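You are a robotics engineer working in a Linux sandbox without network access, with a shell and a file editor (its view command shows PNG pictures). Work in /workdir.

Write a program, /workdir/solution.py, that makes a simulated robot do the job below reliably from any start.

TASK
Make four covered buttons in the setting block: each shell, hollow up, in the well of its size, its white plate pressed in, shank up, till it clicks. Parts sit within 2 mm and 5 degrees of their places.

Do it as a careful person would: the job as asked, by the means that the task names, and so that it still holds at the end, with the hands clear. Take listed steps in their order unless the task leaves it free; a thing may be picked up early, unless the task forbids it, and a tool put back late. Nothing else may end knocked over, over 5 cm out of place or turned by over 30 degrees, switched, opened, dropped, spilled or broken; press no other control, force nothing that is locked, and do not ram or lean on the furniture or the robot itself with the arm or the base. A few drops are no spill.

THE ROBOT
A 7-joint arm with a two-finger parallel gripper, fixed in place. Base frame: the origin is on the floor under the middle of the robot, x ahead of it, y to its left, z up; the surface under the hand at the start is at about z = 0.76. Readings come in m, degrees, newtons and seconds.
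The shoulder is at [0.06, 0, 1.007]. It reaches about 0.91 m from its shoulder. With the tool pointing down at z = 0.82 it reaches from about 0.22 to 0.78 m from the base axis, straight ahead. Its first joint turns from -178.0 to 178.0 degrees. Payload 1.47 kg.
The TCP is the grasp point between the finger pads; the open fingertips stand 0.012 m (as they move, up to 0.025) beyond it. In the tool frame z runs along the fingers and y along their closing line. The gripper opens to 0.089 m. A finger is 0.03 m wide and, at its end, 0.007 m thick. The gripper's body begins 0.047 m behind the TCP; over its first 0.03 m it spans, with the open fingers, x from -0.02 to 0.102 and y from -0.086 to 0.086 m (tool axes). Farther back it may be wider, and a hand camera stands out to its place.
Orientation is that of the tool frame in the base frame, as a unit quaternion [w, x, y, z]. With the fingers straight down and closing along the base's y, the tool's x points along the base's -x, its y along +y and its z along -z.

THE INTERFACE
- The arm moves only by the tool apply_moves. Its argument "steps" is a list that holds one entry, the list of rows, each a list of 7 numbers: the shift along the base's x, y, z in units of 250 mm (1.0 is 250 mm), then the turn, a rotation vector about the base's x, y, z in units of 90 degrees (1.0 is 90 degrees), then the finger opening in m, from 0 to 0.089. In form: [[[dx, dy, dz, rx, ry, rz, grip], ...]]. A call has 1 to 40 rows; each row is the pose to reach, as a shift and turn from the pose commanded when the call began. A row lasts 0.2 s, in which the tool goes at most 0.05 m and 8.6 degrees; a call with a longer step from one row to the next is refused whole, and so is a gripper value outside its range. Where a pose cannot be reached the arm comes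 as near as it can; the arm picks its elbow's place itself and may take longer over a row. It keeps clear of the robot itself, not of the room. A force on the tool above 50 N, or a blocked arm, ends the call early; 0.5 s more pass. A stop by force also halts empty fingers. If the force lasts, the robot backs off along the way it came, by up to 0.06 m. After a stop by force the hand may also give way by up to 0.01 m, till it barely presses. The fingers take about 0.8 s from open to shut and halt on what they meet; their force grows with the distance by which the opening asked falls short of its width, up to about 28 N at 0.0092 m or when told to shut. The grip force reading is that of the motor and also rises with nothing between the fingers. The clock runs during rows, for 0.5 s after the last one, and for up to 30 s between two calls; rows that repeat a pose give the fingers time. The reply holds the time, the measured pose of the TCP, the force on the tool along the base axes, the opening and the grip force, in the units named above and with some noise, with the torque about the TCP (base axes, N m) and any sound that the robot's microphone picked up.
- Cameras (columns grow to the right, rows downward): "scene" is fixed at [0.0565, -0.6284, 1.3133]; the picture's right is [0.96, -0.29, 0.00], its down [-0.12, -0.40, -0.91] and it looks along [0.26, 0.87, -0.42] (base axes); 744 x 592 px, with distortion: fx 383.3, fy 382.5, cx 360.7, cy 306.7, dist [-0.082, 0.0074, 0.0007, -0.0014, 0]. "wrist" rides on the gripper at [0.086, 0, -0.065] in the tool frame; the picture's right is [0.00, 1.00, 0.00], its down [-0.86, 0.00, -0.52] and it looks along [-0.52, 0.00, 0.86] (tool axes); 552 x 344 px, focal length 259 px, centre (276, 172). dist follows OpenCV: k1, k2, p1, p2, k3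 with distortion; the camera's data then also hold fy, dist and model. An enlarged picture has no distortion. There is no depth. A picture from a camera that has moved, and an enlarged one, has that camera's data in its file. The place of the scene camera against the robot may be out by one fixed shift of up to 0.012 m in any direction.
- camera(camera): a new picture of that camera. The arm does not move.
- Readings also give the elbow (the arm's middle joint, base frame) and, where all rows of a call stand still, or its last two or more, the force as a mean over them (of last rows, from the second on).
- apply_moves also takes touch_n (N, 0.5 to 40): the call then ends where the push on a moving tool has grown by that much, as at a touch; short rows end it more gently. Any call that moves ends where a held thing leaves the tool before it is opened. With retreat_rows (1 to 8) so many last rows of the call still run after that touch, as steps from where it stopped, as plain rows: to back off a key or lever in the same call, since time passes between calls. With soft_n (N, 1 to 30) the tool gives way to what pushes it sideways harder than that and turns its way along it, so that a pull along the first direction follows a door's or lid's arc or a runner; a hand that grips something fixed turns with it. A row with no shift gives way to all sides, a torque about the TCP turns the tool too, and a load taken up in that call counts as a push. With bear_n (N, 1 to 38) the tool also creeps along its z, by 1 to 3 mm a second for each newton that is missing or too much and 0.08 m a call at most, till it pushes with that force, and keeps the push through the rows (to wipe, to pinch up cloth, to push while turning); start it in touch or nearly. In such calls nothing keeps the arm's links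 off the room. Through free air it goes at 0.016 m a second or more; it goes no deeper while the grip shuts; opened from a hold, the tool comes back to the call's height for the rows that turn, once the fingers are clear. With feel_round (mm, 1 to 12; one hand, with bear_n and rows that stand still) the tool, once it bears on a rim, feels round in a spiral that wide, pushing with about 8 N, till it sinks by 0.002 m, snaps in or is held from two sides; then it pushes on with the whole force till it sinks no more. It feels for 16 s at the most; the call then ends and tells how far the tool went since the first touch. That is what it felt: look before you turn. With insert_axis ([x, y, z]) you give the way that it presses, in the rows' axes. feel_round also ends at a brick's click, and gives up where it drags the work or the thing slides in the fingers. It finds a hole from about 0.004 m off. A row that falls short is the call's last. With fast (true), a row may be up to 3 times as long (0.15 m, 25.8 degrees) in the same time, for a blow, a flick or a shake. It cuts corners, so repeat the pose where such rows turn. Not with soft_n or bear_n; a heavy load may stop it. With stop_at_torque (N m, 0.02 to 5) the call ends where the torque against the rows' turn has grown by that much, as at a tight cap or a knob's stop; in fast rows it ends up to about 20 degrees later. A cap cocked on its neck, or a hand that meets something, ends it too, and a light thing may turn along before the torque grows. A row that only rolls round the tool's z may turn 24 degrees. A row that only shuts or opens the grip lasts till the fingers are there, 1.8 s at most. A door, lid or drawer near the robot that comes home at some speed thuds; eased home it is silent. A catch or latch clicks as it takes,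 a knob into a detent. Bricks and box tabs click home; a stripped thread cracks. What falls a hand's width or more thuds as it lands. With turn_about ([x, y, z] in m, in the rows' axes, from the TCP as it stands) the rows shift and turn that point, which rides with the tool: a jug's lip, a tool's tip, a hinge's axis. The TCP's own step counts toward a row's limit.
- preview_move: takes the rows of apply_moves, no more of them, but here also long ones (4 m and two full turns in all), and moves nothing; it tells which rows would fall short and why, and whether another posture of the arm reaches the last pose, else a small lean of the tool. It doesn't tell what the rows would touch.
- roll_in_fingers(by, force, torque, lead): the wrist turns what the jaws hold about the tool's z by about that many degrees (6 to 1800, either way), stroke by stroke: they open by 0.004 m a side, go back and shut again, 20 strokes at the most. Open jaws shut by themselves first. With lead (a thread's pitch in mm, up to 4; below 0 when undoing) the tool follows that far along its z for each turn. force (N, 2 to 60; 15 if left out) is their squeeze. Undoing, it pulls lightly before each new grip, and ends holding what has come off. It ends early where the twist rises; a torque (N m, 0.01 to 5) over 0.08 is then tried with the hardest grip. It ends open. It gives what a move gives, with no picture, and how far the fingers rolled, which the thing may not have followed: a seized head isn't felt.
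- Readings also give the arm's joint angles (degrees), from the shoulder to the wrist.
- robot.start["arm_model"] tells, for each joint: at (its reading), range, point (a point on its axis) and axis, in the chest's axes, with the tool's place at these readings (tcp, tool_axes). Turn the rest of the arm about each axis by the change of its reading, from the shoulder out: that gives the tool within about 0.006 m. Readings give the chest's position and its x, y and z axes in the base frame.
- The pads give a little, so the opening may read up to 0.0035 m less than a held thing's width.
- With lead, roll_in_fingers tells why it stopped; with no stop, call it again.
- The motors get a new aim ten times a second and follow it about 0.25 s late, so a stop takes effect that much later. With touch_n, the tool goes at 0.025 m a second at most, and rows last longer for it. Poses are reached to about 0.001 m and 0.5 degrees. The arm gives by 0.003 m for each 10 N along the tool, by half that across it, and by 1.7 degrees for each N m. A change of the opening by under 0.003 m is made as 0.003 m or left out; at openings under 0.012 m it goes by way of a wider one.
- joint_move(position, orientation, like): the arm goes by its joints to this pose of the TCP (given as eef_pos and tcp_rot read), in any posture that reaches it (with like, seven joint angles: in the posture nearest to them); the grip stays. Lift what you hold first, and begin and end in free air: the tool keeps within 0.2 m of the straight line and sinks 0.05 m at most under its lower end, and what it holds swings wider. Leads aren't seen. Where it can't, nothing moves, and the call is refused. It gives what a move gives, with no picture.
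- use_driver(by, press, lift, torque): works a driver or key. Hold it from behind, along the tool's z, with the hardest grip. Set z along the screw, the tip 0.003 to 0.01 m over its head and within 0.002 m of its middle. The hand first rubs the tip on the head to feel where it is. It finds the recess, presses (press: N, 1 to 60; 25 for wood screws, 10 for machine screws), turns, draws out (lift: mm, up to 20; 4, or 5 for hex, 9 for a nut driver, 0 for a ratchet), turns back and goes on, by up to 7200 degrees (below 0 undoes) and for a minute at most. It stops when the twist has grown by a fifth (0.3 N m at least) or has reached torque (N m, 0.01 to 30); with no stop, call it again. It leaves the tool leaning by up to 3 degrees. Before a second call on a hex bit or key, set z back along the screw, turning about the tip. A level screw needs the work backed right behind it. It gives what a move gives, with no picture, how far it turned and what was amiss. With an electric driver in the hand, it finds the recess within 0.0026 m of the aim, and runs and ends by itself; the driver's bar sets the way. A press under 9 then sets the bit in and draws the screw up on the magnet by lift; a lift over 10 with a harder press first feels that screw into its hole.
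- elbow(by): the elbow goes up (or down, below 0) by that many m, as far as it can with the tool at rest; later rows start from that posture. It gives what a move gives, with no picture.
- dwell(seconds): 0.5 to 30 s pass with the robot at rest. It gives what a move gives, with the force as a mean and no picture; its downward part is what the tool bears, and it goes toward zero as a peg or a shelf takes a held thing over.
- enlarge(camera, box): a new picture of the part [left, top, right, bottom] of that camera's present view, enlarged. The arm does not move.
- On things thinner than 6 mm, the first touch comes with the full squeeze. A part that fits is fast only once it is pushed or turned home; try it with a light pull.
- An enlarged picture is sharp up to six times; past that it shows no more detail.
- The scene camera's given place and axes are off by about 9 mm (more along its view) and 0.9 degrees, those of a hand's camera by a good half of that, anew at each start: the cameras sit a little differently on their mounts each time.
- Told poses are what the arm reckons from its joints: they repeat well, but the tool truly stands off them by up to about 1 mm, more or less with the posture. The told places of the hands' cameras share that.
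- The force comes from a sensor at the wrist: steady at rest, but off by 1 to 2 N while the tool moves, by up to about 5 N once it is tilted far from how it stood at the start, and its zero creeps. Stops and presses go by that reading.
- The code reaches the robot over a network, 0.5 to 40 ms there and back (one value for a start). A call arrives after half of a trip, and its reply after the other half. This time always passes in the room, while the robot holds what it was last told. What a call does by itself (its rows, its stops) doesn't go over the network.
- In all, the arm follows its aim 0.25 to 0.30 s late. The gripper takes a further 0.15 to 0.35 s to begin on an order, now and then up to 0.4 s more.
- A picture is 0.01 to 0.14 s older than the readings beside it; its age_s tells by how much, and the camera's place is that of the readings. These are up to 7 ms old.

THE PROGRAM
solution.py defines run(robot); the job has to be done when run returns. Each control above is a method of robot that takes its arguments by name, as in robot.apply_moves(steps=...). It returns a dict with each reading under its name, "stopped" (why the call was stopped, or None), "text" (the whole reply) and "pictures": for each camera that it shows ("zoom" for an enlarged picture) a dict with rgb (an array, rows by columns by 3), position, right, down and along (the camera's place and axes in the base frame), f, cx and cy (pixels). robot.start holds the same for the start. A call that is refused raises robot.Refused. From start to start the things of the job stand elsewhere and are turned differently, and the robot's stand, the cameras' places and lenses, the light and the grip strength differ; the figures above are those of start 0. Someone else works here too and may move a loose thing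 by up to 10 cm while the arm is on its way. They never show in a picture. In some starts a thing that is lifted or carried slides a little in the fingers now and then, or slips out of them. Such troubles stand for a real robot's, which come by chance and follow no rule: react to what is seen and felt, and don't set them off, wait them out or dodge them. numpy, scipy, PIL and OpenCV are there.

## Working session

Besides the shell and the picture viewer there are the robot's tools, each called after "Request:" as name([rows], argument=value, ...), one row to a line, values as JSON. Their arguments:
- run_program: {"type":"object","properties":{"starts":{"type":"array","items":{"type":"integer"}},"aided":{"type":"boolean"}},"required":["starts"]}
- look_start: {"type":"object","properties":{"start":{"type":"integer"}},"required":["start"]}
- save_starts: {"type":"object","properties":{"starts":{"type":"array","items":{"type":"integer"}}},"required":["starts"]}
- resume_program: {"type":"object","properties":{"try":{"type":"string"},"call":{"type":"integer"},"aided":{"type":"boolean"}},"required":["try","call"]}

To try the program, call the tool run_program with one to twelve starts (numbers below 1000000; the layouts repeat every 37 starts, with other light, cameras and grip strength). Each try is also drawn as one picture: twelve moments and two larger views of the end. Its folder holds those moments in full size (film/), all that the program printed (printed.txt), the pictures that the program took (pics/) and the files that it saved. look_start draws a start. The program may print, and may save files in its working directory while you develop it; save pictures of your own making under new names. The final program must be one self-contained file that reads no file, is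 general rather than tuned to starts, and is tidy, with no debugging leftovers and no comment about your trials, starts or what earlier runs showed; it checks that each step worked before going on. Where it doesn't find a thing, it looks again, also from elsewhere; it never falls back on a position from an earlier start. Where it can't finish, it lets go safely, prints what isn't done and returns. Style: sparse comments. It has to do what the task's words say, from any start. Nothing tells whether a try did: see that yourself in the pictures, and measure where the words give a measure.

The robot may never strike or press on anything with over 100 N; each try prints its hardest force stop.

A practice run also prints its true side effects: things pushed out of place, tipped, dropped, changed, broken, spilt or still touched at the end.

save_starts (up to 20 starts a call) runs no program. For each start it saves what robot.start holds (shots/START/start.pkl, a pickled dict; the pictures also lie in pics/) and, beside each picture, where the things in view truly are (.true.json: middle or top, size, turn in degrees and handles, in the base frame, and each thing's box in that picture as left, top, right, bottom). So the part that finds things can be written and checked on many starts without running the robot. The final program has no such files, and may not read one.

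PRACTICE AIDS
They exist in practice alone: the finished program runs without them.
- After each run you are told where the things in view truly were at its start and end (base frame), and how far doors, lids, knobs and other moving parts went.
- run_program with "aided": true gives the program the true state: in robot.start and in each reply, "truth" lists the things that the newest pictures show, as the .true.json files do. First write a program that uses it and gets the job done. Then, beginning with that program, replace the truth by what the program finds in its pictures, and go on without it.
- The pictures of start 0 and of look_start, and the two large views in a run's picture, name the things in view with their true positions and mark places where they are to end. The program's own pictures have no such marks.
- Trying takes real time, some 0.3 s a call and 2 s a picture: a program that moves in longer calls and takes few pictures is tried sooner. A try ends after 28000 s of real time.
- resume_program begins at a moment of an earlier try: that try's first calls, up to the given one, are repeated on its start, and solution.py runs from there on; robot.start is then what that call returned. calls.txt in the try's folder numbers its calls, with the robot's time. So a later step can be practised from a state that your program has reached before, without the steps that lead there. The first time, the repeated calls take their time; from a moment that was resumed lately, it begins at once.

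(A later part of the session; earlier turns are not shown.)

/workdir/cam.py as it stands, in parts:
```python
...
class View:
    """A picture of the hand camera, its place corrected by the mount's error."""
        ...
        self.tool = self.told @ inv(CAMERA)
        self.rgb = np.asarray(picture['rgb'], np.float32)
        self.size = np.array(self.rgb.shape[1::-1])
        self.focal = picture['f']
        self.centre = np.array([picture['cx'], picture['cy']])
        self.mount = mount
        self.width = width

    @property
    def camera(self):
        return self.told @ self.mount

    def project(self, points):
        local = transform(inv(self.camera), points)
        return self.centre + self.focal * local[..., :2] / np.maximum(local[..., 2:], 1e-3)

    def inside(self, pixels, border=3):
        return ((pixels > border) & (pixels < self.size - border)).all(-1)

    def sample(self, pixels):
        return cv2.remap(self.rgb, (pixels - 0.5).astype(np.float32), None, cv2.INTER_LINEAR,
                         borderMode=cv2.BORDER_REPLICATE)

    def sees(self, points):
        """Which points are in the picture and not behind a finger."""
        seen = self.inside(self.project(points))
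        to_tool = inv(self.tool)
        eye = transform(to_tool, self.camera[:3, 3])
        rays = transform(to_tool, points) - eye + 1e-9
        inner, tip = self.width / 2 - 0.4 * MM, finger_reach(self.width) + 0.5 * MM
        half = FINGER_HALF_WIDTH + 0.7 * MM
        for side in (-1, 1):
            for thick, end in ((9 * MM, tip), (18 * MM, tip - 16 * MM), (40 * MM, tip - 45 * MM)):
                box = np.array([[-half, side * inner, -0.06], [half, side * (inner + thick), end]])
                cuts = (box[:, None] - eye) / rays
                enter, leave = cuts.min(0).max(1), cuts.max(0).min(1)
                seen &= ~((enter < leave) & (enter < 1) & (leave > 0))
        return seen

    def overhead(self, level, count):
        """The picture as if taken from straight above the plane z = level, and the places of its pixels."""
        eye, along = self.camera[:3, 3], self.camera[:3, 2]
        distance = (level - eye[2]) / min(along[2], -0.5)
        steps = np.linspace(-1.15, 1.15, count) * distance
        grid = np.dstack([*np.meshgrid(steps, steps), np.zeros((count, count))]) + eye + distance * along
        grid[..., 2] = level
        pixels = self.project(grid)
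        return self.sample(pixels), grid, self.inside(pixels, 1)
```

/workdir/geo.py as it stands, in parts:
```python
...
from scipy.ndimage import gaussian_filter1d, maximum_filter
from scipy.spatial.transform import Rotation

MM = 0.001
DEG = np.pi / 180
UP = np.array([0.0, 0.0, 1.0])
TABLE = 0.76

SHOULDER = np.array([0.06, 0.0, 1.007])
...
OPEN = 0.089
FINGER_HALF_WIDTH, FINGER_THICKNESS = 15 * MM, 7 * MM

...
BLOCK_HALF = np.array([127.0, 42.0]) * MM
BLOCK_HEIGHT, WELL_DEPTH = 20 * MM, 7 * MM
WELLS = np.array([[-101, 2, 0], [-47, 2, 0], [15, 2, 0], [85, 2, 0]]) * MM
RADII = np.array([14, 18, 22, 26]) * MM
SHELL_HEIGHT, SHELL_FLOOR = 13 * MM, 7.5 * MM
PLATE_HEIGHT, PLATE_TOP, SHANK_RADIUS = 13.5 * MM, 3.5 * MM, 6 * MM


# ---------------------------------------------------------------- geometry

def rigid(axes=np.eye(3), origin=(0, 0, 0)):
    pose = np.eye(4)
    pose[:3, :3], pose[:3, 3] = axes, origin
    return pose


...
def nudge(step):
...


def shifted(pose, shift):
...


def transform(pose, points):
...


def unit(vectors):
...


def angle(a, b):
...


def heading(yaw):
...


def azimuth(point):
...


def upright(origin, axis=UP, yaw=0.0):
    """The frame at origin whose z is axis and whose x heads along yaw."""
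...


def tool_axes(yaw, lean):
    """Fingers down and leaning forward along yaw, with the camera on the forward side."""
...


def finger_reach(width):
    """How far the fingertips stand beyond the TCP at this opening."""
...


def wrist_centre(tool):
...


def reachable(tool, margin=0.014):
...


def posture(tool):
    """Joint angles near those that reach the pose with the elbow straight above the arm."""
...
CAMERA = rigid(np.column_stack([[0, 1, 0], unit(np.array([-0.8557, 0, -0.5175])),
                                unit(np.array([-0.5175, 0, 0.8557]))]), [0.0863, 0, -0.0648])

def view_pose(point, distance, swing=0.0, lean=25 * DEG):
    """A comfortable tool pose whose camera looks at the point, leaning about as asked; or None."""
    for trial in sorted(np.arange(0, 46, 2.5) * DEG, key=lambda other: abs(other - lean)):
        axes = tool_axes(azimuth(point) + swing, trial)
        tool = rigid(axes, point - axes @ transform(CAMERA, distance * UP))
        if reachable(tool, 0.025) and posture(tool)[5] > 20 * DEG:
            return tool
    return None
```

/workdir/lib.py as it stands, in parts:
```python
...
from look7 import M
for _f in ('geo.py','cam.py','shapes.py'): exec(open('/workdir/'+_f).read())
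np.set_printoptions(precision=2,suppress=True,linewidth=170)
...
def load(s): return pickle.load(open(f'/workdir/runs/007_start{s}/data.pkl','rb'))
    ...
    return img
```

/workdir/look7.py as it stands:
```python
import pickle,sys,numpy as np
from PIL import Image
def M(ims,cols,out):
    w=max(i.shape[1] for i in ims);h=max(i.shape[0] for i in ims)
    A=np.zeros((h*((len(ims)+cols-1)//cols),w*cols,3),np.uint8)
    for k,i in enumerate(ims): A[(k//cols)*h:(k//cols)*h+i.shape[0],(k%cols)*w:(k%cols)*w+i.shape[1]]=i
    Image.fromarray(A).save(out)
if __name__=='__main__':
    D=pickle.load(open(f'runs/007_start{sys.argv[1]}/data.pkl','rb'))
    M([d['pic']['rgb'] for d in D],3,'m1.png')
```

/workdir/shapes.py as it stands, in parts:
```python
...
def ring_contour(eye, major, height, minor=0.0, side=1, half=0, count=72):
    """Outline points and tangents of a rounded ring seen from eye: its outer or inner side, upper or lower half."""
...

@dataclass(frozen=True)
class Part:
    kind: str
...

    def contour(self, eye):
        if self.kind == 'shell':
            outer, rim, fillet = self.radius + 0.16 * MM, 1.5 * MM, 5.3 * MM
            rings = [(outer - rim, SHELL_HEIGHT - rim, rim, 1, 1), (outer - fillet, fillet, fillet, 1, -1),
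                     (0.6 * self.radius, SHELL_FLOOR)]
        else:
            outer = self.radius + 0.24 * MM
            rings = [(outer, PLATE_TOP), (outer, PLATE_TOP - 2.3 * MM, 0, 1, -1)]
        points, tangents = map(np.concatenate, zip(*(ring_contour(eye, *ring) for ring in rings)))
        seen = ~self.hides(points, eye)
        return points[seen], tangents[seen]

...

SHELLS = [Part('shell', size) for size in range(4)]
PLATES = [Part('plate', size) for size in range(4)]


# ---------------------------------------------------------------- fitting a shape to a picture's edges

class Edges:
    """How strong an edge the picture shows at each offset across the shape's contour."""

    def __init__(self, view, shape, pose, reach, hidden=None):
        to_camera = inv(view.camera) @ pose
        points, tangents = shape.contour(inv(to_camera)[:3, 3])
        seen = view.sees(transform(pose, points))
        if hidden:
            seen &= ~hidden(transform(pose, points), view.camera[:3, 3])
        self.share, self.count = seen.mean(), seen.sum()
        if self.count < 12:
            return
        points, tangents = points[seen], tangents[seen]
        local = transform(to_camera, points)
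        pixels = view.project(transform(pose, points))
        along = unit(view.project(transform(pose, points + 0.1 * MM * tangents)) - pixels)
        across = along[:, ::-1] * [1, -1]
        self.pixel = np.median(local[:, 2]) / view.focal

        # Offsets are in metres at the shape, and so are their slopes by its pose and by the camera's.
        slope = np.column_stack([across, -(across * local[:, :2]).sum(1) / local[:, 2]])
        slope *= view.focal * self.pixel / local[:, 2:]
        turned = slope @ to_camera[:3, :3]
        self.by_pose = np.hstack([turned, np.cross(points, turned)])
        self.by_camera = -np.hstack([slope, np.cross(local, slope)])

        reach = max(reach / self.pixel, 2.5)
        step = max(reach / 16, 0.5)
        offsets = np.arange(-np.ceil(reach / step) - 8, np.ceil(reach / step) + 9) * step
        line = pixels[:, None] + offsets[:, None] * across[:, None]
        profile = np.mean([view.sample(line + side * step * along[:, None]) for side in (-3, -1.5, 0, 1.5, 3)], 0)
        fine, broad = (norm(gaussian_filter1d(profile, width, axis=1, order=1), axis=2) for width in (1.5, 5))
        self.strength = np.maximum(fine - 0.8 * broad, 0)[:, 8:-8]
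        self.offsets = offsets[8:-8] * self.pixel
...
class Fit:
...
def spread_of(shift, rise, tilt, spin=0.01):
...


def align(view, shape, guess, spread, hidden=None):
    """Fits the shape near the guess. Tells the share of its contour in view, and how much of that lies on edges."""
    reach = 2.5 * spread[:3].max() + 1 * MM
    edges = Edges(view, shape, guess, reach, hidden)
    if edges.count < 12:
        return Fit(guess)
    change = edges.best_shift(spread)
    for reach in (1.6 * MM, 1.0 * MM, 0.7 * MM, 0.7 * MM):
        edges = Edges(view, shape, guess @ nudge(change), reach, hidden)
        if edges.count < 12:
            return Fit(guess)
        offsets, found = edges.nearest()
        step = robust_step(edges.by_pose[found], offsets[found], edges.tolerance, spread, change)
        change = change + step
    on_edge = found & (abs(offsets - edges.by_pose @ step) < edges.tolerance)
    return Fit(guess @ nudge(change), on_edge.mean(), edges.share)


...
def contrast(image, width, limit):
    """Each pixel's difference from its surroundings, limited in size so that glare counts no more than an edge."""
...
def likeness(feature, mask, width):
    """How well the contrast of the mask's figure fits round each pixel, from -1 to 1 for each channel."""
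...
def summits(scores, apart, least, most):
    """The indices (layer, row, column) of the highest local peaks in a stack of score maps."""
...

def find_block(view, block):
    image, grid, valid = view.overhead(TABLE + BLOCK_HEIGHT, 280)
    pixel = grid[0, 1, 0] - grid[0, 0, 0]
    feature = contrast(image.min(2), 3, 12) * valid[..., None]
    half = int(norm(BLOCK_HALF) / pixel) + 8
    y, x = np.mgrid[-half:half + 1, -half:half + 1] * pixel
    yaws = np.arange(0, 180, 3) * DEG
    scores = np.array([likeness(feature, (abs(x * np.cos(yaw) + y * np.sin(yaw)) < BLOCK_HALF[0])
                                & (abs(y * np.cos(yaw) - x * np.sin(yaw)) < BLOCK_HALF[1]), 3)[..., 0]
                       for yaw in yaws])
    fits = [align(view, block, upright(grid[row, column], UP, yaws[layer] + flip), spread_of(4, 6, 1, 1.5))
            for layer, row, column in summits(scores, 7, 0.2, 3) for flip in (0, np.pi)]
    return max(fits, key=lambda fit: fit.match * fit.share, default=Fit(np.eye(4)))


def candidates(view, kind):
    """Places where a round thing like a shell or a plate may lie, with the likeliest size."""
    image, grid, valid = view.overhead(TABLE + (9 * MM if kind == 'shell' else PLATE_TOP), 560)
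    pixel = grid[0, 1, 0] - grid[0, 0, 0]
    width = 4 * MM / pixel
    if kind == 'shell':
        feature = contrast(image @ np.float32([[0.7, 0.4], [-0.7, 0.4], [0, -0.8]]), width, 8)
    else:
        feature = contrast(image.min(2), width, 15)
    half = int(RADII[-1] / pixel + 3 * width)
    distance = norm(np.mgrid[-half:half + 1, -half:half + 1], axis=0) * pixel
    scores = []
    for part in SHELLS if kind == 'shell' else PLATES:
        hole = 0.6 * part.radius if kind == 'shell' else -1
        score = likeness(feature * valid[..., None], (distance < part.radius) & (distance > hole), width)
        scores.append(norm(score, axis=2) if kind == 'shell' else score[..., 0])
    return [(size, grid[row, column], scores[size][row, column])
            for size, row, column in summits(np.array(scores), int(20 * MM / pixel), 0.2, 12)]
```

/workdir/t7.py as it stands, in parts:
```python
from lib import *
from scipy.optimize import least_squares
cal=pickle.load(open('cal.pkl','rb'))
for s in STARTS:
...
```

View /workdir/m1.png

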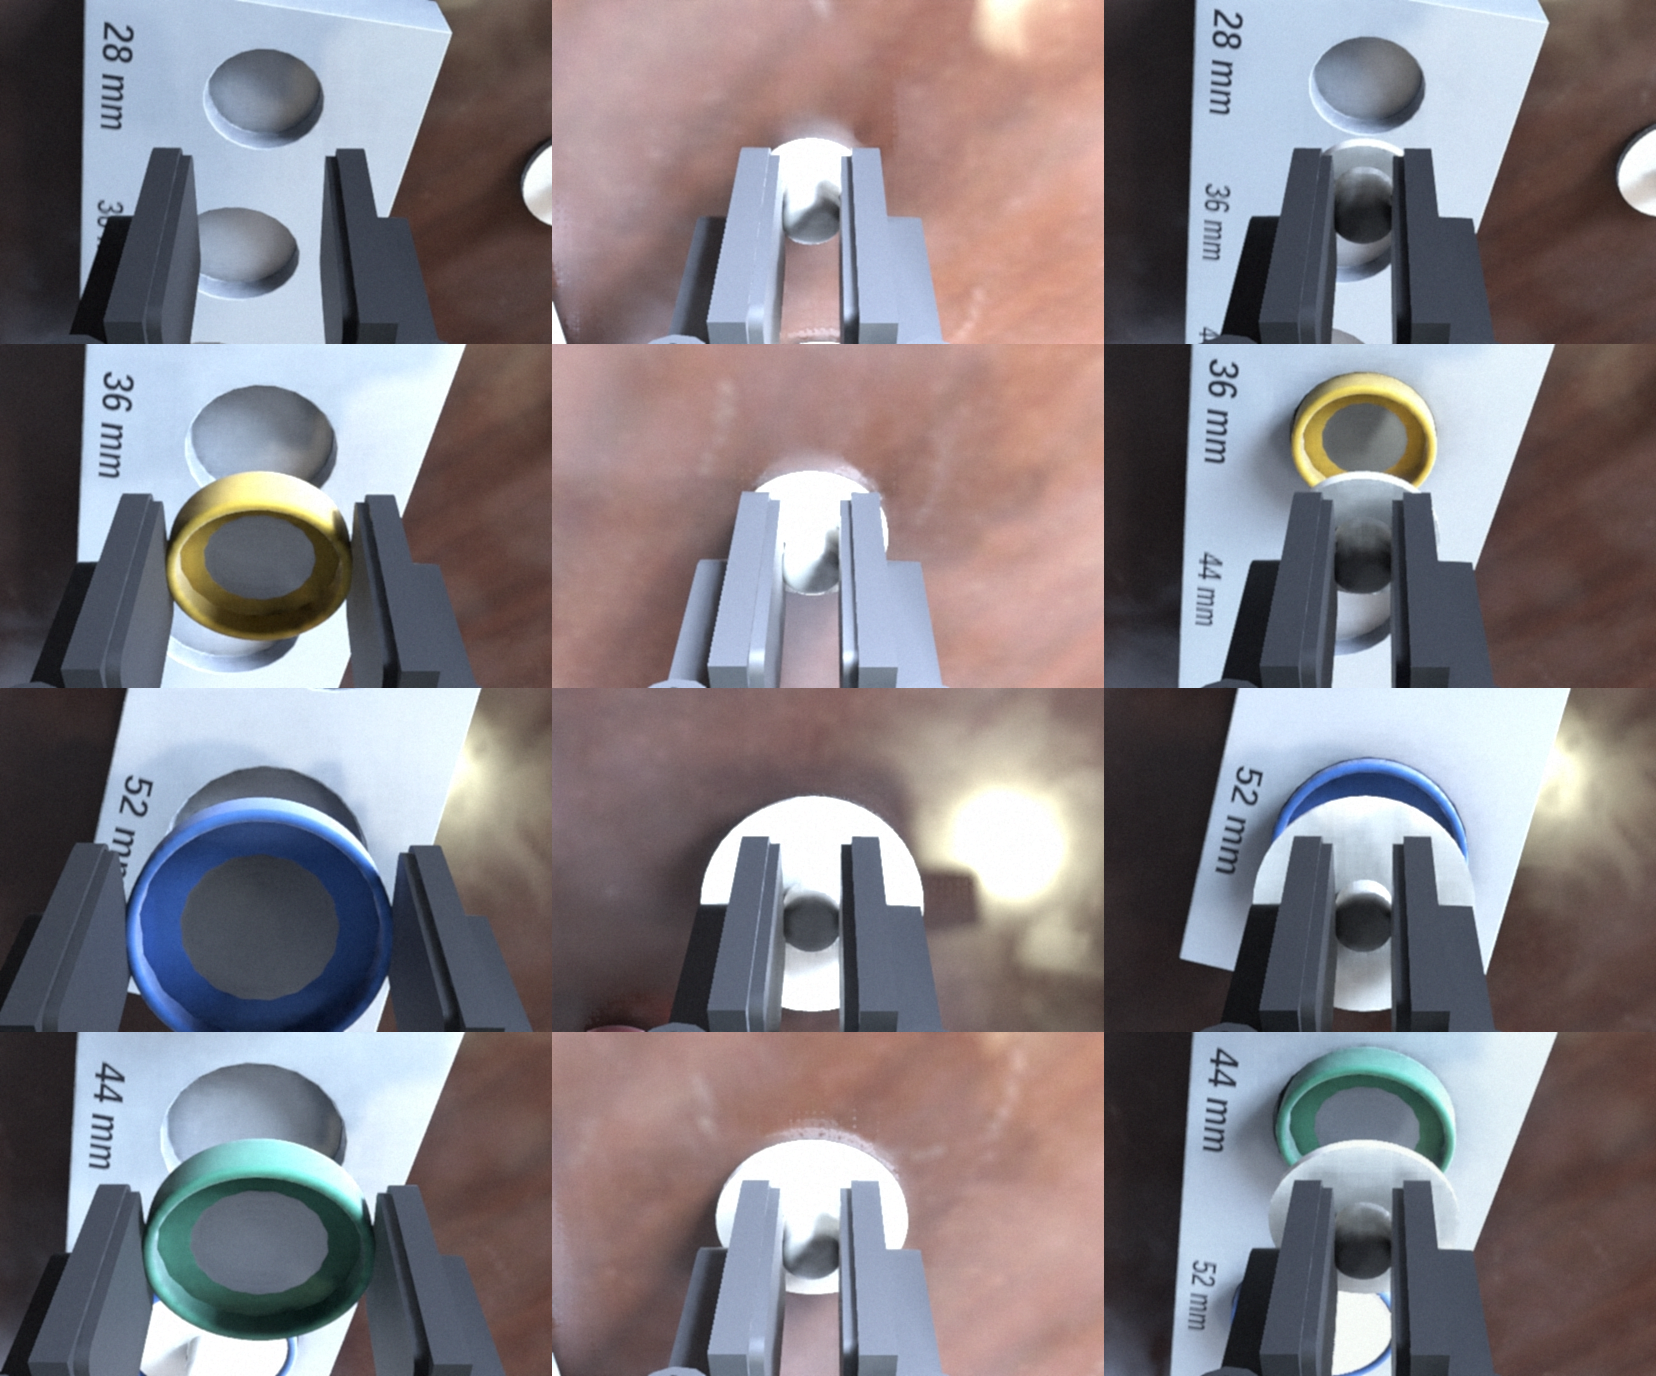

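```bash
cd /workdir && python3 - <<'E'
import re
g=open('geo.py').read()
g=g.replace("from scipy.spatial.transform import Rotation","from scipy.optimize import least_squares\nfrom scipy.spatial.transform import Rotation")
g=g[:g.index("def view_pose")]+'''def comfortable(tool, margin=0.014):
    return reachable(tool, margin) and posture(tool)[5] > 20 * DEG and posture(tool)[3] < 145 * DEG


def view_pose(point, distance, swing=0.0, lean=25 * DEG):
    """A tool pose whose camera looks at the point, or as near it as the arm allows, leaning about as asked."""
    for back in np.arange(0, 0.4, 0.01):
        aim = point + np.sign(0.55 - norm((point - SHOULDER)[:2])) * back * heading(azimuth(point))
        for trial in sorted(np.arange(0, 46, 2.5) * DEG, key=lambda other: abs(other - lean)):
            axes = tool_axes(azimuth(point) + swing, trial)
            tool = rigid(axes, aim - axes @ transform(CAMERA, distance * UP))
            if comfortable(tool, 0.025):
                return tool
    raise Trouble('a place is too far away to look at')
'''
g=g.replace('''# ---------------------------------------------------------------- geometry
''','''class Trouble(Exception):
    pass


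# ---------------------------------------------------------------- geometry
''')
open('geo.py','w').write(g)

c=open('cam.py').read()
a=c.index("    def sees"); b=c.index("    def overhead")
c=c[:a]+'''    def sees(self, points, screens=()):
        """Which points are in the picture and behind neither a finger nor a screen: a pose with a box's corners."""
        inner, tip = self.width / 2 - 0.6 * MM, finger_reach(self.width) + 0.5 * MM
        half = FINGER_HALF_WIDTH + 0.7 * MM
        fingers = [(self.tool, [[-half, side * inner, -0.06], [half, side * (inner + thick), tip - back]])
                   for side in (-1, 1) for thick, back in FINGER_STEPS]
        seen = self.inside(self.project(points))
        for pose, box in fingers + list(screens):
            eye = transform(inv(pose), self.camera[:3, 3])
            cuts = (np.array(box)[:, None] - eye) / (transform(inv(pose), points) - eye + 1e-9)
            enter, leave = cuts.min(0).max(1), cuts.max(0).min(1)
            seen &= ~((enter < leave) & (enter < 1) & (leave > 0))
        return seen

'''+c[b:]
open('cam.py','w').write(c)
g=open('geo.py').read()
g=g.replace("FINGER_HALF_WIDTH, FINGER_THICKNESS = 15 * MM, 7 * MM","FINGER_HALF_WIDTH = 15 * MM\nFINGER_STEPS = np.array([[9, 0], [16, 16], [40, 45]]) * MM  # thickness from so far behind the tip on")
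open('geo.py','w').write(g)

s=open('shapes.py').read()
s=s.replace('''    def __init__(self, view, shape, pose, reach, hidden=None):''','''    def __init__(self, view, shape, pose, reach, screens):''')
s=s.replace('''        seen = view.sees(transform(pose, points))
        if hidden:
            seen &= ~hidden(transform(pose, points), view.camera[:3, 3])
''','''        seen = view.sees(transform(pose, points), screens)
''')
s=s.replace("spread, hidden=None):","spread, screens=()):").replace("reach, hidden)","reach, screens)")
s=s.replace("        self.by_camera = -np.hstack([slope, np.cross(local, slope)])\n","").replace("and so are their slopes by its pose and by the camera's.","and by_pose tells how a change of its pose moves them.")
a=s.index("@dataclass(frozen=True)\nclass Block"); b=s.index("# ---------------------------------------------------------------- fitting")
s=s[:a]+'''SHELLS = [Part('shell', size) for size in range(4)]
PLATES = [Part('plate', size) for size in range(4)]


@dataclass
class Block:
    parts: set

    def contour(self, eye):
        corners = np.array([[1, 1, 0], [-1, 1, 0], [-1, -1, 0], [1, -1, 0]]) * [*BLOCK_HALF, 0]
        pieces = []
        for start, end in zip(corners, np.roll(corners, -1, 0)):
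            points = np.linspace(start, end, int(norm(end - start) / (4 * MM)))[1:-1]
            pieces.append((points, np.tile(unit(end - start), (len(points), 1))))
        for shell, plate in zip(SHELLS, PLATES):
            if shell in self.parts:
                points, tangents = shell.contour(eye - shell.seat)
                shown = points[:, 2] > (SHELL_FLOOR + 1 * MM if plate in self.parts else WELL_DEPTH)
                pieces.append((points[shown][::2] + shell.seat, tangents[shown][::2]))
            else:
                points, tangents = ring_contour(eye - WELLS[shell.size], shell.radius + 0.3 * MM, 0, count=36)
                pieces.append((points + WELLS[shell.size], tangents))
        return tuple(map(np.concatenate, zip(*pieces)))


'''+s[b:]
s=s.replace('''    def contour(self, eye):
        if self.kind''','''    @property
    def seat(self):
        """Its place in the block's frame; a plate's before it is pressed in."""
        return WELLS[self.size] + (-WELL_DEPTH if self.kind == 'shell' else 3 * MM) * UP

    def contour(self, eye):
        if self.kind''')
s=s.replace("def find_block(view, block):","def spot_block(view, block, screens=()):").replace("spread_of(4, 6, 1, 1.5))","spread_of(5, 8, 1, 1.5), screens)")
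a=s.index("def candidates")
s=s[:a]+'''def round_things(view, kind):
    """Places on the table where something like a shell or a plate shows, each with its score."""
    image, grid, valid = view.overhead(TABLE + (9 * MM if kind == 'shell' else PLATE_TOP), 560)
    pixel = grid[0, 1, 0] - grid[0, 0, 0]
    width = 4 * MM / pixel
    if kind == 'shell':
        feature = contrast(image @ np.float32([[0.7, 0.4], [-0.7, 0.4], [0, -0.8]]), width, 8)
    else:
        feature = contrast(image.min(2), width, 15)
    half = int(RADII[-1] / pixel + 3 * width)
    distance = norm(np.mgrid[-half:half + 1, -half:half + 1], axis=0) * pixel
    scores = []
    for part in SHELLS if kind == 'shell' else PLATES:
        hole = 0.6 * part.radius if kind == 'shell' else -1
        score = likeness(feature * valid[..., None], (distance < part.radius) & (distance > hole), width)
        scores.append(norm(score, axis=2) if kind == 'shell' else score[..., 0])
    least = 0.28 if kind == 'shell' else 0.36
    return [(grid[row, column], scores[size][row, column])
            for size, row, column in summits(np.array(scores), int(24 * MM / pixel), least, 12)]


def solve_mount(views, fits):
    """The camera's error on its mount and the block's pose that agree with all the views, and the pixels left over."""
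    points = Block(set()).contour(UP)[0][::6]
    shown = [points[view.sees(transform(fit.pose, points))] for view, fit in zip(views, fits)]
    pixels = [view.project(transform(fit.pose, some)) for view, fit, some in zip(views, fits, shown)]

    def errors(change):
        block = fits[0].pose @ nudge(change[6:])
        for view in views:
            view.mount = nudge(change[:6])
        return np.concatenate([(view.project(transform(block, some)) - seen).ravel()
                               for view, some, seen in zip(views, shown, pixels)])

    change = least_squares(errors, np.zeros(12), x_scale=1 * MM).x
    return nudge(change[:6]), fits[0].pose @ nudge(change[6:]), np.sqrt(np.mean(errors(change) ** 2))
'''
open('shapes.py','w').write(s)
E
cat > arm.py <<'E'


# ---------------------------------------------------------------- the arm

class Arm:
    """Moves and pictures in one frame: that of the hand camera's told poses."""

    def __init__(self, robot):
        self.robot = robot
        self.reply = robot.start
        self.grip = OPEN
        self.mount = np.eye(4)
        self.extra_reach = 0.0
        self.snaps = 0
        self.biases = []
        self.first_view = self._view(robot.start, 'wrist')

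    @property
    def pose(self):
        axes = Rotation.from_quat(np.roll(self.reply['tcp_rot'], -1)).as_matrix()
        return rigid(axes, self.reply['eef_pos'] + self.bias)

    @property
    def bias(self):
        return np.median(self.biases[-9:], axis=0)

    @property
    def width(self):
        return self.reply['width']

    @property
    def force(self):
        return np.array(self.reply.get('mean force', self.reply['force']))

    def reach(self, width):
        return finger_reach(width) + self.extra_reach

    def _listen(self, reply):
        heard = str(reply.get('heard', ''))
        self.snaps += 'snap' in heard or 'click' in heard

    def _note(self, reply):
        self._listen(reply)
        self.reply = reply
        return reply['stopped']

    def _view(self, reply, name):
        self._listen(reply)
        view = View(reply['pictures'][name], self.mount, self.width)
        self.biases.append(view.tool[:3, 3] - self.reply['eef_pos'])
        return view

    def picture(self):
        return self._view(self.robot.camera(camera='wrist'), 'wrist')

    def close_up(self, point, radius):
        """An enlarged picture of the ball of this radius round the point."""
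        whole = self.first_view
        local = transform(inv(self.pose @ CAMERA @ self.mount), point)
        middle = whole.centre + whole.focal * local[:2] / local[2]
        half = whole.size / 2 * np.clip(2 * whole.focal * radius / local[2] / whole.size[1], 1 / 6, 1)
        middle = np.clip(middle, half, whole.size - half)
        box = [int(round(edge)) for edge in (*(middle - half), *(middle + half))]
        return self._view(self.robot.enlarge(camera='wrist', box=box), 'zoom')

    def rest(self):
        self._note(self.robot.dwell(seconds=0.5))

    def step(self, shift=(0, 0, 0), spin=(0, 0, 0), pace=0.025, hold=1, **options):
        """Shifts and turns the tool by about pace a row. Returns why it stopped early, if it did."""
        count = int(np.clip(np.ceil(max(norm(shift) / pace, norm(spin) / (5 * DEG))), 1, 40 - hold))
        parts = np.minimum(np.arange(1, count + hold + 1) / count, 1)
        if not options:
            parts = parts - 0.4 * np.sin(2 * np.pi * parts) / (2 * np.pi)
        row = np.concatenate([np.divide(shift, 0.25), np.divide(spin, 90 * DEG)])
        rows = [[*(part * row).tolist(), float(self.grip)] for part in parts]
        return self._note(self.robot.apply_moves(steps=[rows], **options))

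    def move(self, target, **options):
        pose = self.pose
        spin = Rotation.from_matrix(target[:3, :3] @ pose[:3, :3].T).as_rotvec()
        return self.step(target[:3, 3] - pose[:3, 3], spin, **options)

    def at(self, target, within):
        error = inv(target) @ self.pose
        return norm(error[:3, 3]) < within and Rotation.from_matrix(error[:3, :3]).magnitude() < 1.5 * DEG

    def settle(self, target, **options):
        """Moves to the pose and corrects what is left. Returns whether it is there."""
        for _ in range(3):
            if self.move(target, **options) or self.at(target, 0.6 * MM):
                break
        return self.at(target, 1.5 * MM)

    def feel(self, shift, force=3.0):
        """Creeps along the shift till something is touched. Returns whether that happened."""
        return bool(self.step(shift, pace=1 * MM, touch_n=force))

    def set_grip(self, width):
        self.grip = float(np.clip(width, 0, OPEN))
        self.step(hold=0)

    def rise(self, height):
        if self.pose[2, 3] < height - 5 * MM:
            self.step((height - self.pose[2, 3]) * UP, hold=0)

    def swing(self, target):
        """Goes through free air to the pose, in the plain elbow-up posture. Returns whether it got there."""
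        self.rise(TRAVEL)
        above = shifted(target, max(TRAVEL - target[2, 3], 0) * UP)
        while not reachable(above, 0.008) and norm(wrist_centre(above)) > 0.5:
            above = shifted(above, -5 * MM * heading(azimuth(above[:3, 3])))
        try:
            self._note(self.robot.joint_move(
                position=(above[:3, 3] - self.bias).tolist(),
                orientation=np.roll(Rotation.from_matrix(above[:3, :3]).as_quat(), 1).tolist(),
                like=(posture(above) / DEG).tolist()))
        except self.robot.Refused:
            return False
        self.rest()
        if not self.at(target, 2 * MM):
            self.move(target)
        return self.at(target, 5 * MM)
E
sed -i 's/^TABLE = 0.76$/TABLE = 0.76\nTRAVEL = TABLE + 0.12/' geo.py
cat > job.py <<'E'


# ---------------------------------------------------------------- the job

def stations(near):
    """Points to look down at, ring by ring round the robot, the nearest to this place first."""
    for radius, first in ((0.6, 0), (0.72, 12), (0.46, 6)):
        bearings = azimuth(near) + np.arange(first - 75, first + 76, 25) * DEG
        ring = [[*SHOULDER[:2], TABLE] + radius * heading(bearing) for bearing in bearings
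                if abs(bearing) < 170 * DEG]
        yield from sorted(ring, key=lambda point: norm(point - near))


class Job:
    def __init__(self, robot):
        self.arm = Arm(robot)
        self.block = None
        self.seen = {}
        self.placed = set()
        self.clicked = set()
        self.held = None

    # -- the block

    def seat(self, part, yaw=0.0):
        return upright(transform(self.block, part.seat), self.block[:3, 2], yaw)

    @property
    def screens(self):
        """What hides things in a picture: the block and the part in the hand."""
        screens = []
        if self.block is not None:
            screens.append((self.block, [[*-BLOCK_HALF, -BLOCK_HEIGHT], [*BLOCK_HALF, -1.5 * MM]]))
        if self.held:
            part, hold = self.held
            wide = part.radius
            screens.append((self.arm.pose @ hold, [[-wide, -wide, 0], [wide, wide, SHELL_HEIGHT]]))
        return screens

    def look(self, point, distance, swing=0.0, lean=25 * DEG):
        self.arm.swing(view_pose(point, distance, swing, lean))
        return self.arm.picture()

    def find_block(self):
        near = self.arm.pose[:3, 3] if self.block is None else self.block[:3, 3]
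        self.block = None
        for point in stations(near):
            fit = spot_block(self.look(point, 0.37, 0, 30 * DEG), Block(self.placed))
            if fit.match > 0.68 and fit.share > 0.4:
                fit = spot_block(self.look(fit.place, 0.25), Block(self.placed))
                if fit.match > 0.7 and fit.share > 0.6:
                    self.block = fit.pose
                    return
        raise Trouble('the setting block was not found')

    def check_block(self, view):
        """Corrects the block's pose from the view. Returns whether it is still about where it was."""
        fit = align(view, Block(self.placed), self.block, spread_of(1.5, 0.7, 0.2, 0.5), self.screens[1:])
        if fit.match > 0.65:
            self.block = fit.pose
        return fit.match > 0.65

    def calibrate(self):
        """Finds how the camera sits on the hand by looking at the block from all round."""
        for _ in range(3):
            self.find_block()
            views, fits = [], []
            for swing, lean, distance in ((0, 30, 0.2), (70, 0, 0.21), (140, 0, 0.18), (0, 0, 0.17),
                                          (-70, 0, 0.21), (-140, 0, 0.18)):
                view = self.look(self.block[:3, 3], distance, swing * DEG, lean * DEG)
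                fit = align(view, Block(self.placed), spot_block(view, Block(self.placed)).pose,
                            spread_of(2, 2, 1, 0.5))
                if fit.match > 0.7:
                    views.append(view)
                    fits.append(fit)
            if len(views) >= 5:
                mount, block, left_over = solve_mount(views, fits)
                if left_over < 1.2:
                    self.arm.mount, self.block = mount, block
                    for view in views:
                        self.survey(view)
                    return
        raise Trouble('the hand camera could not be calibrated on the block')

    def fingertip_on(self, point):
        """A pose that sets the shut fingertips on the point: flat, or by their low corner where the arm must lean."""
        for lean in (0, 12, 16, 20, 24, 28, 32, 36, 40):
            axes = tool_axes(azimuth(point), lean * DEG)
            contact = np.array([-(FINGER_HALF_WIDTH - 1 * MM) if lean else 0, 0, self.arm.reach(0)])
            tool = rigid(axes, point - axes @ contact)
            if reachable(tool, 0.02):
                return tool
        raise Trouble('the block is out of reach')

    def gauge_fingers(self):
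        """Finds where the fingertips truly end by a light touch on the block, between its wells."""
        for _ in range(3):
            tool = self.fingertip_on(transform(self.block, np.array([-19, -22, 0]) * MM))
            self.arm.set_grip(0)
            if self.arm.swing(shifted(tool, 40 * MM * UP)) and self.check_block(self.arm.picture()):
                tool = self.fingertip_on(transform(self.block, np.array([-19, -22, 0]) * MM))
                self.arm.move(shifted(tool, 8 * MM * UP), pace=0.01, touch_n=6)
                touched = self.arm.feel(-16 * MM * UP)
                early = self.arm.pose[2, 3] - tool[2, 3]
                self.arm.step(40 * MM * UP)
                if touched and abs(early) < 6 * MM:
                    self.arm.extra_reach = early
                    return
            self.find_block()
        raise Trouble('the top of the block was not felt where it was seen')

    # -- finding parts

    def ground(self, view, point):
        """Where a part that shows at this point stands: on the block or on the table."""
        eye = view.camera[:3, 3]
        level = self.block[2, 3] + point[2] - TABLE
        raised = eye + (point - eye) * (level - eye[2]) / (point[2] - eye[2])
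        if (abs(transform(inv(self.block), raised)[:2]) < BLOCK_HALF).all():
            return np.array([*raised[:2], self.block[2, 3]])
        return np.array([*point[:2], TABLE + 0.5 * MM])

    def survey(self, view):
        """Notes the loose parts that the view shows."""
        taken = list(transform(self.block, WELLS))
        for kind, parts in (('shell', SHELLS), ('plate', PLATES)):
            for point, score in round_things(view, kind):
                place = self.ground(view, point)
                if min(norm((place - other)[:2]) for other in taken) < 12 * MM:
                    continue
                fits = {part: align(view, part, upright(place), spread_of(2, 1.5, 2), self.screens) for part in parts}
                part = max(fits, key=lambda other: fits[other].match)
                merit = score * fits[part].match * fits[part].share
                if fits[part].match > 0.62 and fits[part].share > 0.45:
                    taken.append(place)
                    if part not in self.placed and merit > self.seen.get(part, (None, 0))[1]:
                        self.seen[part] = fits[part].pose, merit

    def measure(self, part, guess, spread):
        """Fits the part near the guess in an enlarged picture, with more leeway if it isn't just there."""
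        view = self.arm.close_up(transform(guess, 6 * MM * UP), part.radius + 14 * MM)
        fit = align(view, part, guess, spread, self.screens[:1])
        if fit.match < 0.85:
            loose = align(view, part, guess, spread_of(3.5, 2.5, 8), self.screens[:1])
            loose = align(view, part, loose.pose, spread_of(1.5, 1.5, 5), self.screens[:1])
            if loose.match > fit.match + 0.05:
                return loose
        return fit

    def examine(self, part):
        """Looks closely where the part was last seen. Returns its pose, or None."""
        for swing, lean in ((0, 25), (45, 15), (-45, 15)):
            last, _ = self.seen.pop(part)
            self.survey(self.look(last[:3, 3], 0.2, swing * DEG, lean * DEG))
            pose, merit = self.seen.setdefault(part, (last, 0))
            if norm(pose[:3, 3] - last[:3, 3]) < 0.03:
                fit = self.measure(part, pose, spread_of(1.5, 1.5, 3))
                if fit.match > 0.75 and fit.share > 0.6 and fit.place[2] > TABLE - 5 * MM:
                    self.seen[part] = fit.pose, 1.0
                    return fit.pose
                if not merit and fit.match < 0.5:
                    break
        del self.seen[part]
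        return None

    def locate(self, part):
        near = self.seen[part][0][:3, 3] if part in self.seen else self.block[:3, 3]
        self.arm.set_grip(OPEN)
        for point in (near, *stations(near)):
            if part in self.seen:
                pose = self.examine(part)
                if pose is not None:
                    return pose
            self.survey(self.look(point, 0.37, 0, 30 * DEG))
        raise Trouble(f'the {part} was not found')

    # -- picking up

    def hold_for(self, part, lean):
        """The part's pose in the tool's frame, for a grip at this lean."""
        flat, leaning = ([15, 6.5], [8, 4]) if part.kind == 'shell' else ([20, 5.8], [8, 4.8])
        behind, height = (np.interp(lean, [0, 18 * DEG], pair) * MM for pair in zip(flat, leaning))
        axes = tool_axes(0, lean)
        corner = [-FINGER_HALF_WIDTH, 0, self.arm.reach(part.grip_width)]
        return inv(rigid(axes, [-behind, 0, height] - axes @ corner))

    def clearance(self, part, tool, opening):
        """The least room between the open fingers and the block or another loose part."""
        tip = self.arm.reach(opening)
        points = transform(tool, np.array([
            [x, side * (opening / 2 + out * thick), tip - back] for thick, back in FINGER_STEPS[:2]
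            for x in np.linspace(-1, 1, 7) * FINGER_HALF_WIDTH for side in (-1, 1) for out in (0, 0.5, 1)]))
        local = transform(inv(self.block), points)
        room = [np.maximum(norm(np.maximum(abs(local[:, :2]) - BLOCK_HALF, 0), axis=1), 5 * local[:, 2] + 0.02)
                if tool[2, 3] > self.block[2, 3] + 15 * MM + 5 * MM else
                np.maximum(norm(np.maximum(abs(local[:, :2]) - BLOCK_HALF, 0), axis=1), 2 * local[:, 2])]
        others = {other: pose for other, (pose, _) in self.seen.items()}
        others.update({other: self.seat(other) for other in self.placed if other.size != part.size})
        for other, pose in others.items():
            if other != part:
                local = transform(inv(pose), points)
                room.append(np.maximum(norm(local[:, :2], axis=1) - other.radius, 2 * (local[:, 2] - PLATE_HEIGHT)))
        return np.min(room)

    def setting_pose(self, part, hold, swing=0.0):
        """The tool pose that sets the held part on its seat, turned as little from this swing as is easy; or None."""
        for trial in sorted(np.arange(-120, 121, 15) * DEG, key=lambda other: abs(other) + 0.3 * abs(other - swing)):
            tool = self.seat(part, azimuth(self.seat(part)[:3, 3]) + trial) @ inv(hold)
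            if comfortable(tool) and comfortable(shifted(tool, 40 * MM * UP)):
                return tool
        return None

    def plan_grip(self, part, pose):
        """The yaw, hold and opening with room for the fingers that let the arm reach both the part and its seat."""
        axis = pose[:3, 2] if angle(pose[:3, 2], UP) > 4 * DEG else UP
        plans = []
        for lean in np.array([0, 10, 14, 18, 22, 26, 30, 34, 38]) * DEG:
            hold = self.hold_for(part, lean)
            if self.setting_pose(part, hold) is None:
                continue
            for swing in np.arange(-90, 91, 10) * DEG:
                yaw = azimuth(pose[:3, 3]) + swing
                tool = upright(pose[:3, 3], axis, yaw) @ inv(hold)
                if comfortable(tool) and comfortable(shifted(tool, 50 * MM * UP)):
                    for spare in (12 * MM, 6 * MM):
                        room = min(self.clearance(part, tool, part.grip_width + spare), 7 * MM)
                        cost = lean / DEG + 0.05 * abs(swing) / DEG - 6 * room / MM - 1.5 * spare / MM
                        plans.append((cost, yaw, hold, part.grip_width + spare))
        if not plans:
            raise Trouble(f'the {part} is out of reach')
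        return min(plans, key=lambda plan: plan[0])[1:]

    def holding(self, part):
        return abs(self.arm.width - part.grip_width) < 2.6 * MM

    def pick(self, part, pose):
        """Returns whether the part is in the hand and lifted."""
        arm = self.arm
        yaw, hold, opening = self.plan_grip(part, pose)

        def tool_at(pose):
            axis = pose[:3, 2] if angle(pose[:3, 2], UP) > 4 * DEG else UP
            return upright(pose[:3, 3], axis, yaw) @ inv(hold)

        arm.grip = opening
        if not arm.swing(shifted(tool_at(pose), 40 * MM * UP)):
            return False
        fit = self.measure(part, pose, spread_of(1, 0.5, 2))
        if fit.match < 0.6:
            return False
        tool = tool_at(fit.pose)
        if not arm.settle(shifted(tool, 14 * MM * UP), pace=0.008, touch_n=6):
            return False
        if arm.feel(tool[:3, 3] - arm.pose[:3, 3]):
            arm.step(1 * MM * UP)
        if arm.pose[2, 3] > tool[2, 3] + 3.5 * MM:
            return False
        arm.set_grip(part.grip_width - (4 * MM if part.kind == 'shell' else 6 * MM))
        if not self.holding(part):
            arm.set_grip(opening)
            return False
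        hold = inv(arm.pose) @ upright(fit.place, (tool @ hold)[:3, 2], yaw)
        hold[1, 3] = 0
        self.held = part, hold
        self.origin = arm.pose
        arm.step((self.block[2, 3] + CARRY - fit.place[2]) * UP, pace=0.012)
        return self.still_held()

    def still_held(self):
        """Whether the part is in the hand. If not, it is to be looked for under the hand."""
        part, hold = self.held
        if not self.holding(part):
            self.held = None
            self.seen[part] = upright([*(self.arm.pose @ hold)[:2, 3], TABLE]), 0
        return self.held is not None

    # -- setting down

    def carry_over(self, part):
        """Brings the held part over its seat. Returns whether it is there, with the block in place."""
        for _ in range(3):
            tool = self.setting_pose(part, self.held[1])
            if tool is None:
                return False
            above = shifted(tool, (CARRY - part.seat[2]) * UP)
            self.arm.move(above)
            if not self.still_held():
                return False
            if self.arm.at(above, 4 * MM):
                return self.check_block(self.arm.picture())
        return False

    def check_hold(self):
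        """Measures how the part now sits in the fingers."""
        part, hold = self.held
        tool = self.arm.pose
        fit = self.measure(part, tool @ hold, np.array([1.5 * MM, 0.5 * MM, 1.5 * MM, 0.5 * DEG, 3 * DEG, 1e-4]))
        if fit.match > 0.6:
            self.held = part, inv(tool) @ fit.pose

    def release(self):
        part, _ = self.held
        self.held = None
        self.arm.set_grip(part.grip_width + 8 * MM)
        self.arm.step(40 * MM * UP, pace=0.012)

    def put_back(self):
        """Sets the held part down where it was picked up."""
        self.arm.move(shifted(self.origin, (self.block[2, 3] + CARRY - TABLE) * UP))
        self.arm.move(shifted(self.origin, 10 * MM * UP), pace=0.01, touch_n=5)
        self.arm.feel(-12 * MM * UP)
        self.release()

    def insert(self, part):
        """Lowers the held part into its seat and lets go. Returns whether it got that far."""
        arm = self.arm
        self.check_hold()
        yaw = np.arctan2(*(arm.pose @ self.held[1])[1::-1, 0])
        tool = self.seat(part, yaw) @ inv(self.held[1])
        gap = (WELL_DEPTH if part.kind == 'shell' else 3 * MM) + 4 * MM
        arm.settle(shifted(tool, gap * UP), pace=0.008, touch_n=5)
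        if not self.still_held():
            return False
        arm.feel(tool[:3, 3] - arm.pose[:3, 3] - 1 * MM * UP)
        self.release()
        return True

    def seated(self, part):
        """Looks whether the part sits in its seat. If it lies beside it, it is to be picked up from there."""
        seat = self.seat(part)
        self.arm.set_grip(OPEN)
        fit = self.measure(part, seat, spread_of(1, 1, 3))
        off = transform(inv(seat), fit.place)
        if fit.match > 0.7 and norm(off[:2]) < 1.6 * MM and off[2] < 1.5 * MM and angle(fit.axis, seat[:3, 2]) < 5 * DEG:
            self.placed.add(part)
            self.seen.pop(part, None)
        else:
            self.seen[part] = fit.pose if fit.match > 0.6 else seat, 0
        return part in self.placed

    def place(self, part):
        for _ in range(6):
            if not self.pick(part, self.locate(part)):
                continue
            if self.carry_over(part):
                if self.insert(part) and self.seated(part):
                    return
            elif self.held:
                self.put_back()
                self.find_block()
        raise Trouble(f'the {part} could not be set in its place')

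    # -- pressing

    def push_home(self):
        """Pushes down harder and harder, giving way sideways, till the plate snaps in or the limit is reached."""
        arm = self.arm
        snaps, zero = arm.snaps, arm.force
        force, give = np.zeros(3), 0.3 * MM
        for _ in range(14):
            depth = min(6, MOST_PUSH + 1 - force[2]) * give
            stopped = arm.step([*(0.3 * MM * force[:2]), -depth], pace=1 * MM, hold=2)
            gain = (arm.force - zero - force)[2]
            force = arm.force - zero
            give = np.clip(depth / max(gain, 1), 0.25 * MM, 0.5 * MM)
            if stopped or arm.snaps > snaps or force[2] > MOST_PUSH or norm(force[:2]) > 15:
                break

    def press(self, plate, snaps):
        arm = self.arm
        for _ in range(3):
            if arm.snaps > snaps:
                break
            tool = self.fingertip_on(transform(self.seat(plate), PLATE_HEIGHT * UP))
            arm.set_grip(0)
            if not (arm.swing(shifted(tool, 35 * MM * UP)) and self.check_block(arm.picture())):
                self.find_block()
                continue
            tool = self.fingertip_on(transform(self.seat(plate), PLATE_HEIGHT * UP))
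            arm.settle(shifted(tool, 6 * MM * UP), pace=0.008, touch_n=5)
            if arm.feel(-11 * MM * UP):
                self.push_home()
            arm.move(shifted(tool, 35 * MM * UP), pace=0.008)
        if arm.snaps == snaps:
            raise Trouble(f'the {plate} did not click')
        self.clicked.add(plate)

    def make(self, size):
        self.place(SHELLS[size])
        snaps = self.arm.snaps
        self.place(PLATES[size])
        self.press(PLATES[size], snaps)

    def withdraw(self):
        if self.held:
            self.put_back()
        self.arm.rise(TRAVEL + 0.05)
        self.arm.set_grip(OPEN)


def run(robot):
    job = Job(robot)
    try:
        job.calibrate()
        job.gauge_fingers()
        for size in (3, 2, 1, 0):
            try:
                job.make(size)
            except Trouble as trouble:
                print(f'Not done: {trouble}.')
    except Trouble as trouble:
        print(f'Nothing is done: {trouble}.')
    job.withdraw()
    print(f'{len(job.clicked)} of 4 buttons are made.')
E
python3 - <<'E'
j=open('/workdir/job.py').read()
a=j.index("        room = [np.maximum(norm(np.maximum(abs(local"); b=j.index("        others = {other")
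j=j[:a]+"        room = [np.maximum(norm(np.maximum(abs(local[:, :2]) - BLOCK_HALF, 0), axis=1), 2 * local[:, 2])]\n"+j[b:]
open('/workdir/job.py','w').write(j)
g=open('/workdir/geo.py').read()
g=g.replace("PLATE_HEIGHT, PLATE_TOP, SHANK_RADIUS = 13.5 * MM, 3.5 * MM, 6 * MM\n","PLATE_HEIGHT, PLATE_TOP, SHANK_RADIUS = 13.5 * MM, 3.5 * MM, 6 * MM\n\nCARRY = 28 * MM  # a carried part's height over the block\nMOST_PUSH = 42.0\n")
open('/workdir/geo.py','w').write(g)
E
cat > dev.py <<'E'


# ================================================================ development logging
import functools, pickle, traceback
np.set_printoptions(precision=2, suppress=True, linewidth=200)
LOG = open('log.txt', 'w'); STATE = dict(truth={}, n=0, calls=0, t=0); VIEWS = []
NAMES = {'red button shell': SHELLS[0], 'yellow button shell': SHELLS[1], 'green button shell': SHELLS[2], 'blue button shell': SHELLS[3],
         'tiny button plate': PLATES[0], 'small button plate': PLATES[1], 'medium button plate': PLATES[2], 'large button plate': PLATES[3]}
def log(*a): print(f"[{STATE['calls']} t{STATE['t']}]", *a, file=LOG, flush=True)
def brief(x):
    if isinstance(x, Part): return x.kind[0].upper() + str(x.size)
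    if isinstance(x, Fit): return f'Fit({x.place / MM} tilt {angle(x.axis, UP) / DEG:.1f} m {x.match:.2f} s {x.share:.2f})'
    if isinstance(x, np.ndarray) and x.shape == (4, 4): return f'{x[:3, 3] / MM}^{angle(x[:3, 2], UP) / DEG:.1f}'
    if isinstance(x, View): return f'view{STATE["n"] - 1}'
    if isinstance(x, tuple): return '(' + ', '.join(map(brief, x)) + ')'
    if isinstance(x, float): return f'{x:.4f}'
    return str(x)
def trace(cls, name, extra=None):
    f = getattr(cls, name)
    @functools.wraps(f)
    def g(self, *a, **k):
        r = f(self, *a, **k)
        log(name, *[brief(x) for x in a if isinstance(x, Part)], '->', brief(r), extra(self, a, r) if extra else '')
        return r
    setattr(cls, name, g)
def true_of(part):
    t = STATE['truth'].get(part)
    return f"TRUE {np.array(t['centre']) / MM} foot {t['foot_top_z'][0] / MM:.0f} tilt {t['tilt']}" if t else ''
trace(Job, 'find_block', lambda s, a, r: brief(s.block))
trace(Job, 'calibrate', lambda s, a, r: f'mount {s.arm.mount[:3, 3] / MM} block {brief(s.block)} {true_of("setting block")}')
trace(Job, 'check_block', lambda s, a, r: brief(s.block) + ' m %.2f' % STATE['fit'].match)
trace(Job, 'gauge_fingers', lambda s, a, r: f'extra {s.arm.extra_reach / MM:.2f}')
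trace(Job, 'survey', lambda s, a, r: ' '.join(f'{brief(p)}:{m:.2f}' for p, (_, m) in s.seen.items()))
trace(Job, 'measure', lambda s, a, r: f'view{STATE["n"] - 1} moved {transform(inv(a[1]), r.place) / MM} tilt {angle(a[1][:3, 2], r.axis) / DEG:.1f} {true_of(a[0])}')
trace(Job, 'plan_grip', lambda s, a, r: f'swing {(r[0] - azimuth(a[1][:3, 3])) / DEG:.0f} r {norm((a[1][:3, 3] - SHOULDER)[:2]):.3f}')
for _n in ('examine', 'pick', 'carry_over', 'insert', 'seated', 'put_back', 'place', 'press'):
    trace(Job, _n, lambda s, a, r: f"w {s.arm.width / MM:.1f} g {s.arm.reply['grasp_force']} j {np.round(s.arm.reply['joint angles']).astype(int).tolist()}")
trace(Arm, 'feel', lambda s, a, r: f'{s.pose[:3, 3] / MM} F {s.force}')
_align = align
def align(*a, **k):
    STATE['fit'] = _align(*a, **k); return STATE['fit']
_solve = solve_mount
def solve_mount(v, f):
    r = _solve(v, f); log('solve_mount', len(v), 'left %.2f' % r[2], ['%.2f' % x.match for x in f]); return r
_note, _view, _push = Arm._note, Arm._view, Job.push_home
def note(self, reply):
    STATE['calls'] += 1; STATE['t'] = reply['time']
    st = reply['stopped']
    if st and 'as much as was asked' not in st or reply.get('heard'): log('  !!', str(st)[:150], reply.get('heard'))
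    r = _note(self, reply)
    if STATE.get('push'): log('   push', self.pose[:3, 3] / MM, self.force, reply['torque'])
    return r
def view(self, reply, name):
    STATE['calls'] += reply is not self.robot.start
    STATE['truth'] = {NAMES.get(t['name'], t['name']): t for t in reply.get('truth', [])}
    VIEWS.append(dict(pic=reply['pictures'][name], mount=self.mount, width=self.width, truth=reply.get('truth'))); STATE['n'] += 1
    return _view(self, reply, name)
def push(self):
    STATE['push'] = True; _push(self); STATE['push'] = False
Arm._note, Arm._view, Job.push_home = note, view, push
_run = run
def run(robot):
    try: _run(robot)
    except Exception: traceback.print_exc(file=LOG); LOG.flush(); raise
    finally: pickle.dump(VIEWS, open('views.pkl', 'wb'))
E
cat > build.sh <<'E'
#!/bin/bash
cd /workdir
cat geo.py cam.py shapes.py arm.py job.py > clean.py
if [ "$1" = final ]; then cp clean.py solution.py; else cat clean.py dev.py > solution.py; fi
python3 -m pyflakes clean.py 2>/dev/null; python3 -m py_compile solution.py && wc -l clean.py
E
chmod +x build.sh; ./build.sh
cat > t10.py <<'E'
from lib import *
cal=pickle.load(open('cal.pkl','rb'))
for s in (0,17,20,25):
    D=load(s); V=[View(d['pic'],np.eye(4),d['width']) for d in D[5:]]
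    F=[align(v,Block(set()),spot_block(v,Block(set())).pose,spread_of(2,2,1,.5)) for v in V]
    m,b,l=solve_mount(V,F); print(s,m[:3,3]/MM,b[:3,3]/MM,l)
E
python3 t10.py
```

```text
996 clean.py
0 [-1.84  3.2   8.75] [599.63 325.99 781.88] 0.1695124884224592
17 [10.04  0.81  0.7 ] [413.92 622.68 781.46] 0.3358277041818238
20 [  3.61  -0.68 -15.69] [403.82 402.48 781.56] 0.15724906710639164
25 [-1.81 -1.94 -2.66] [518.35 531.78 782.22] 0.3061536678647805
```

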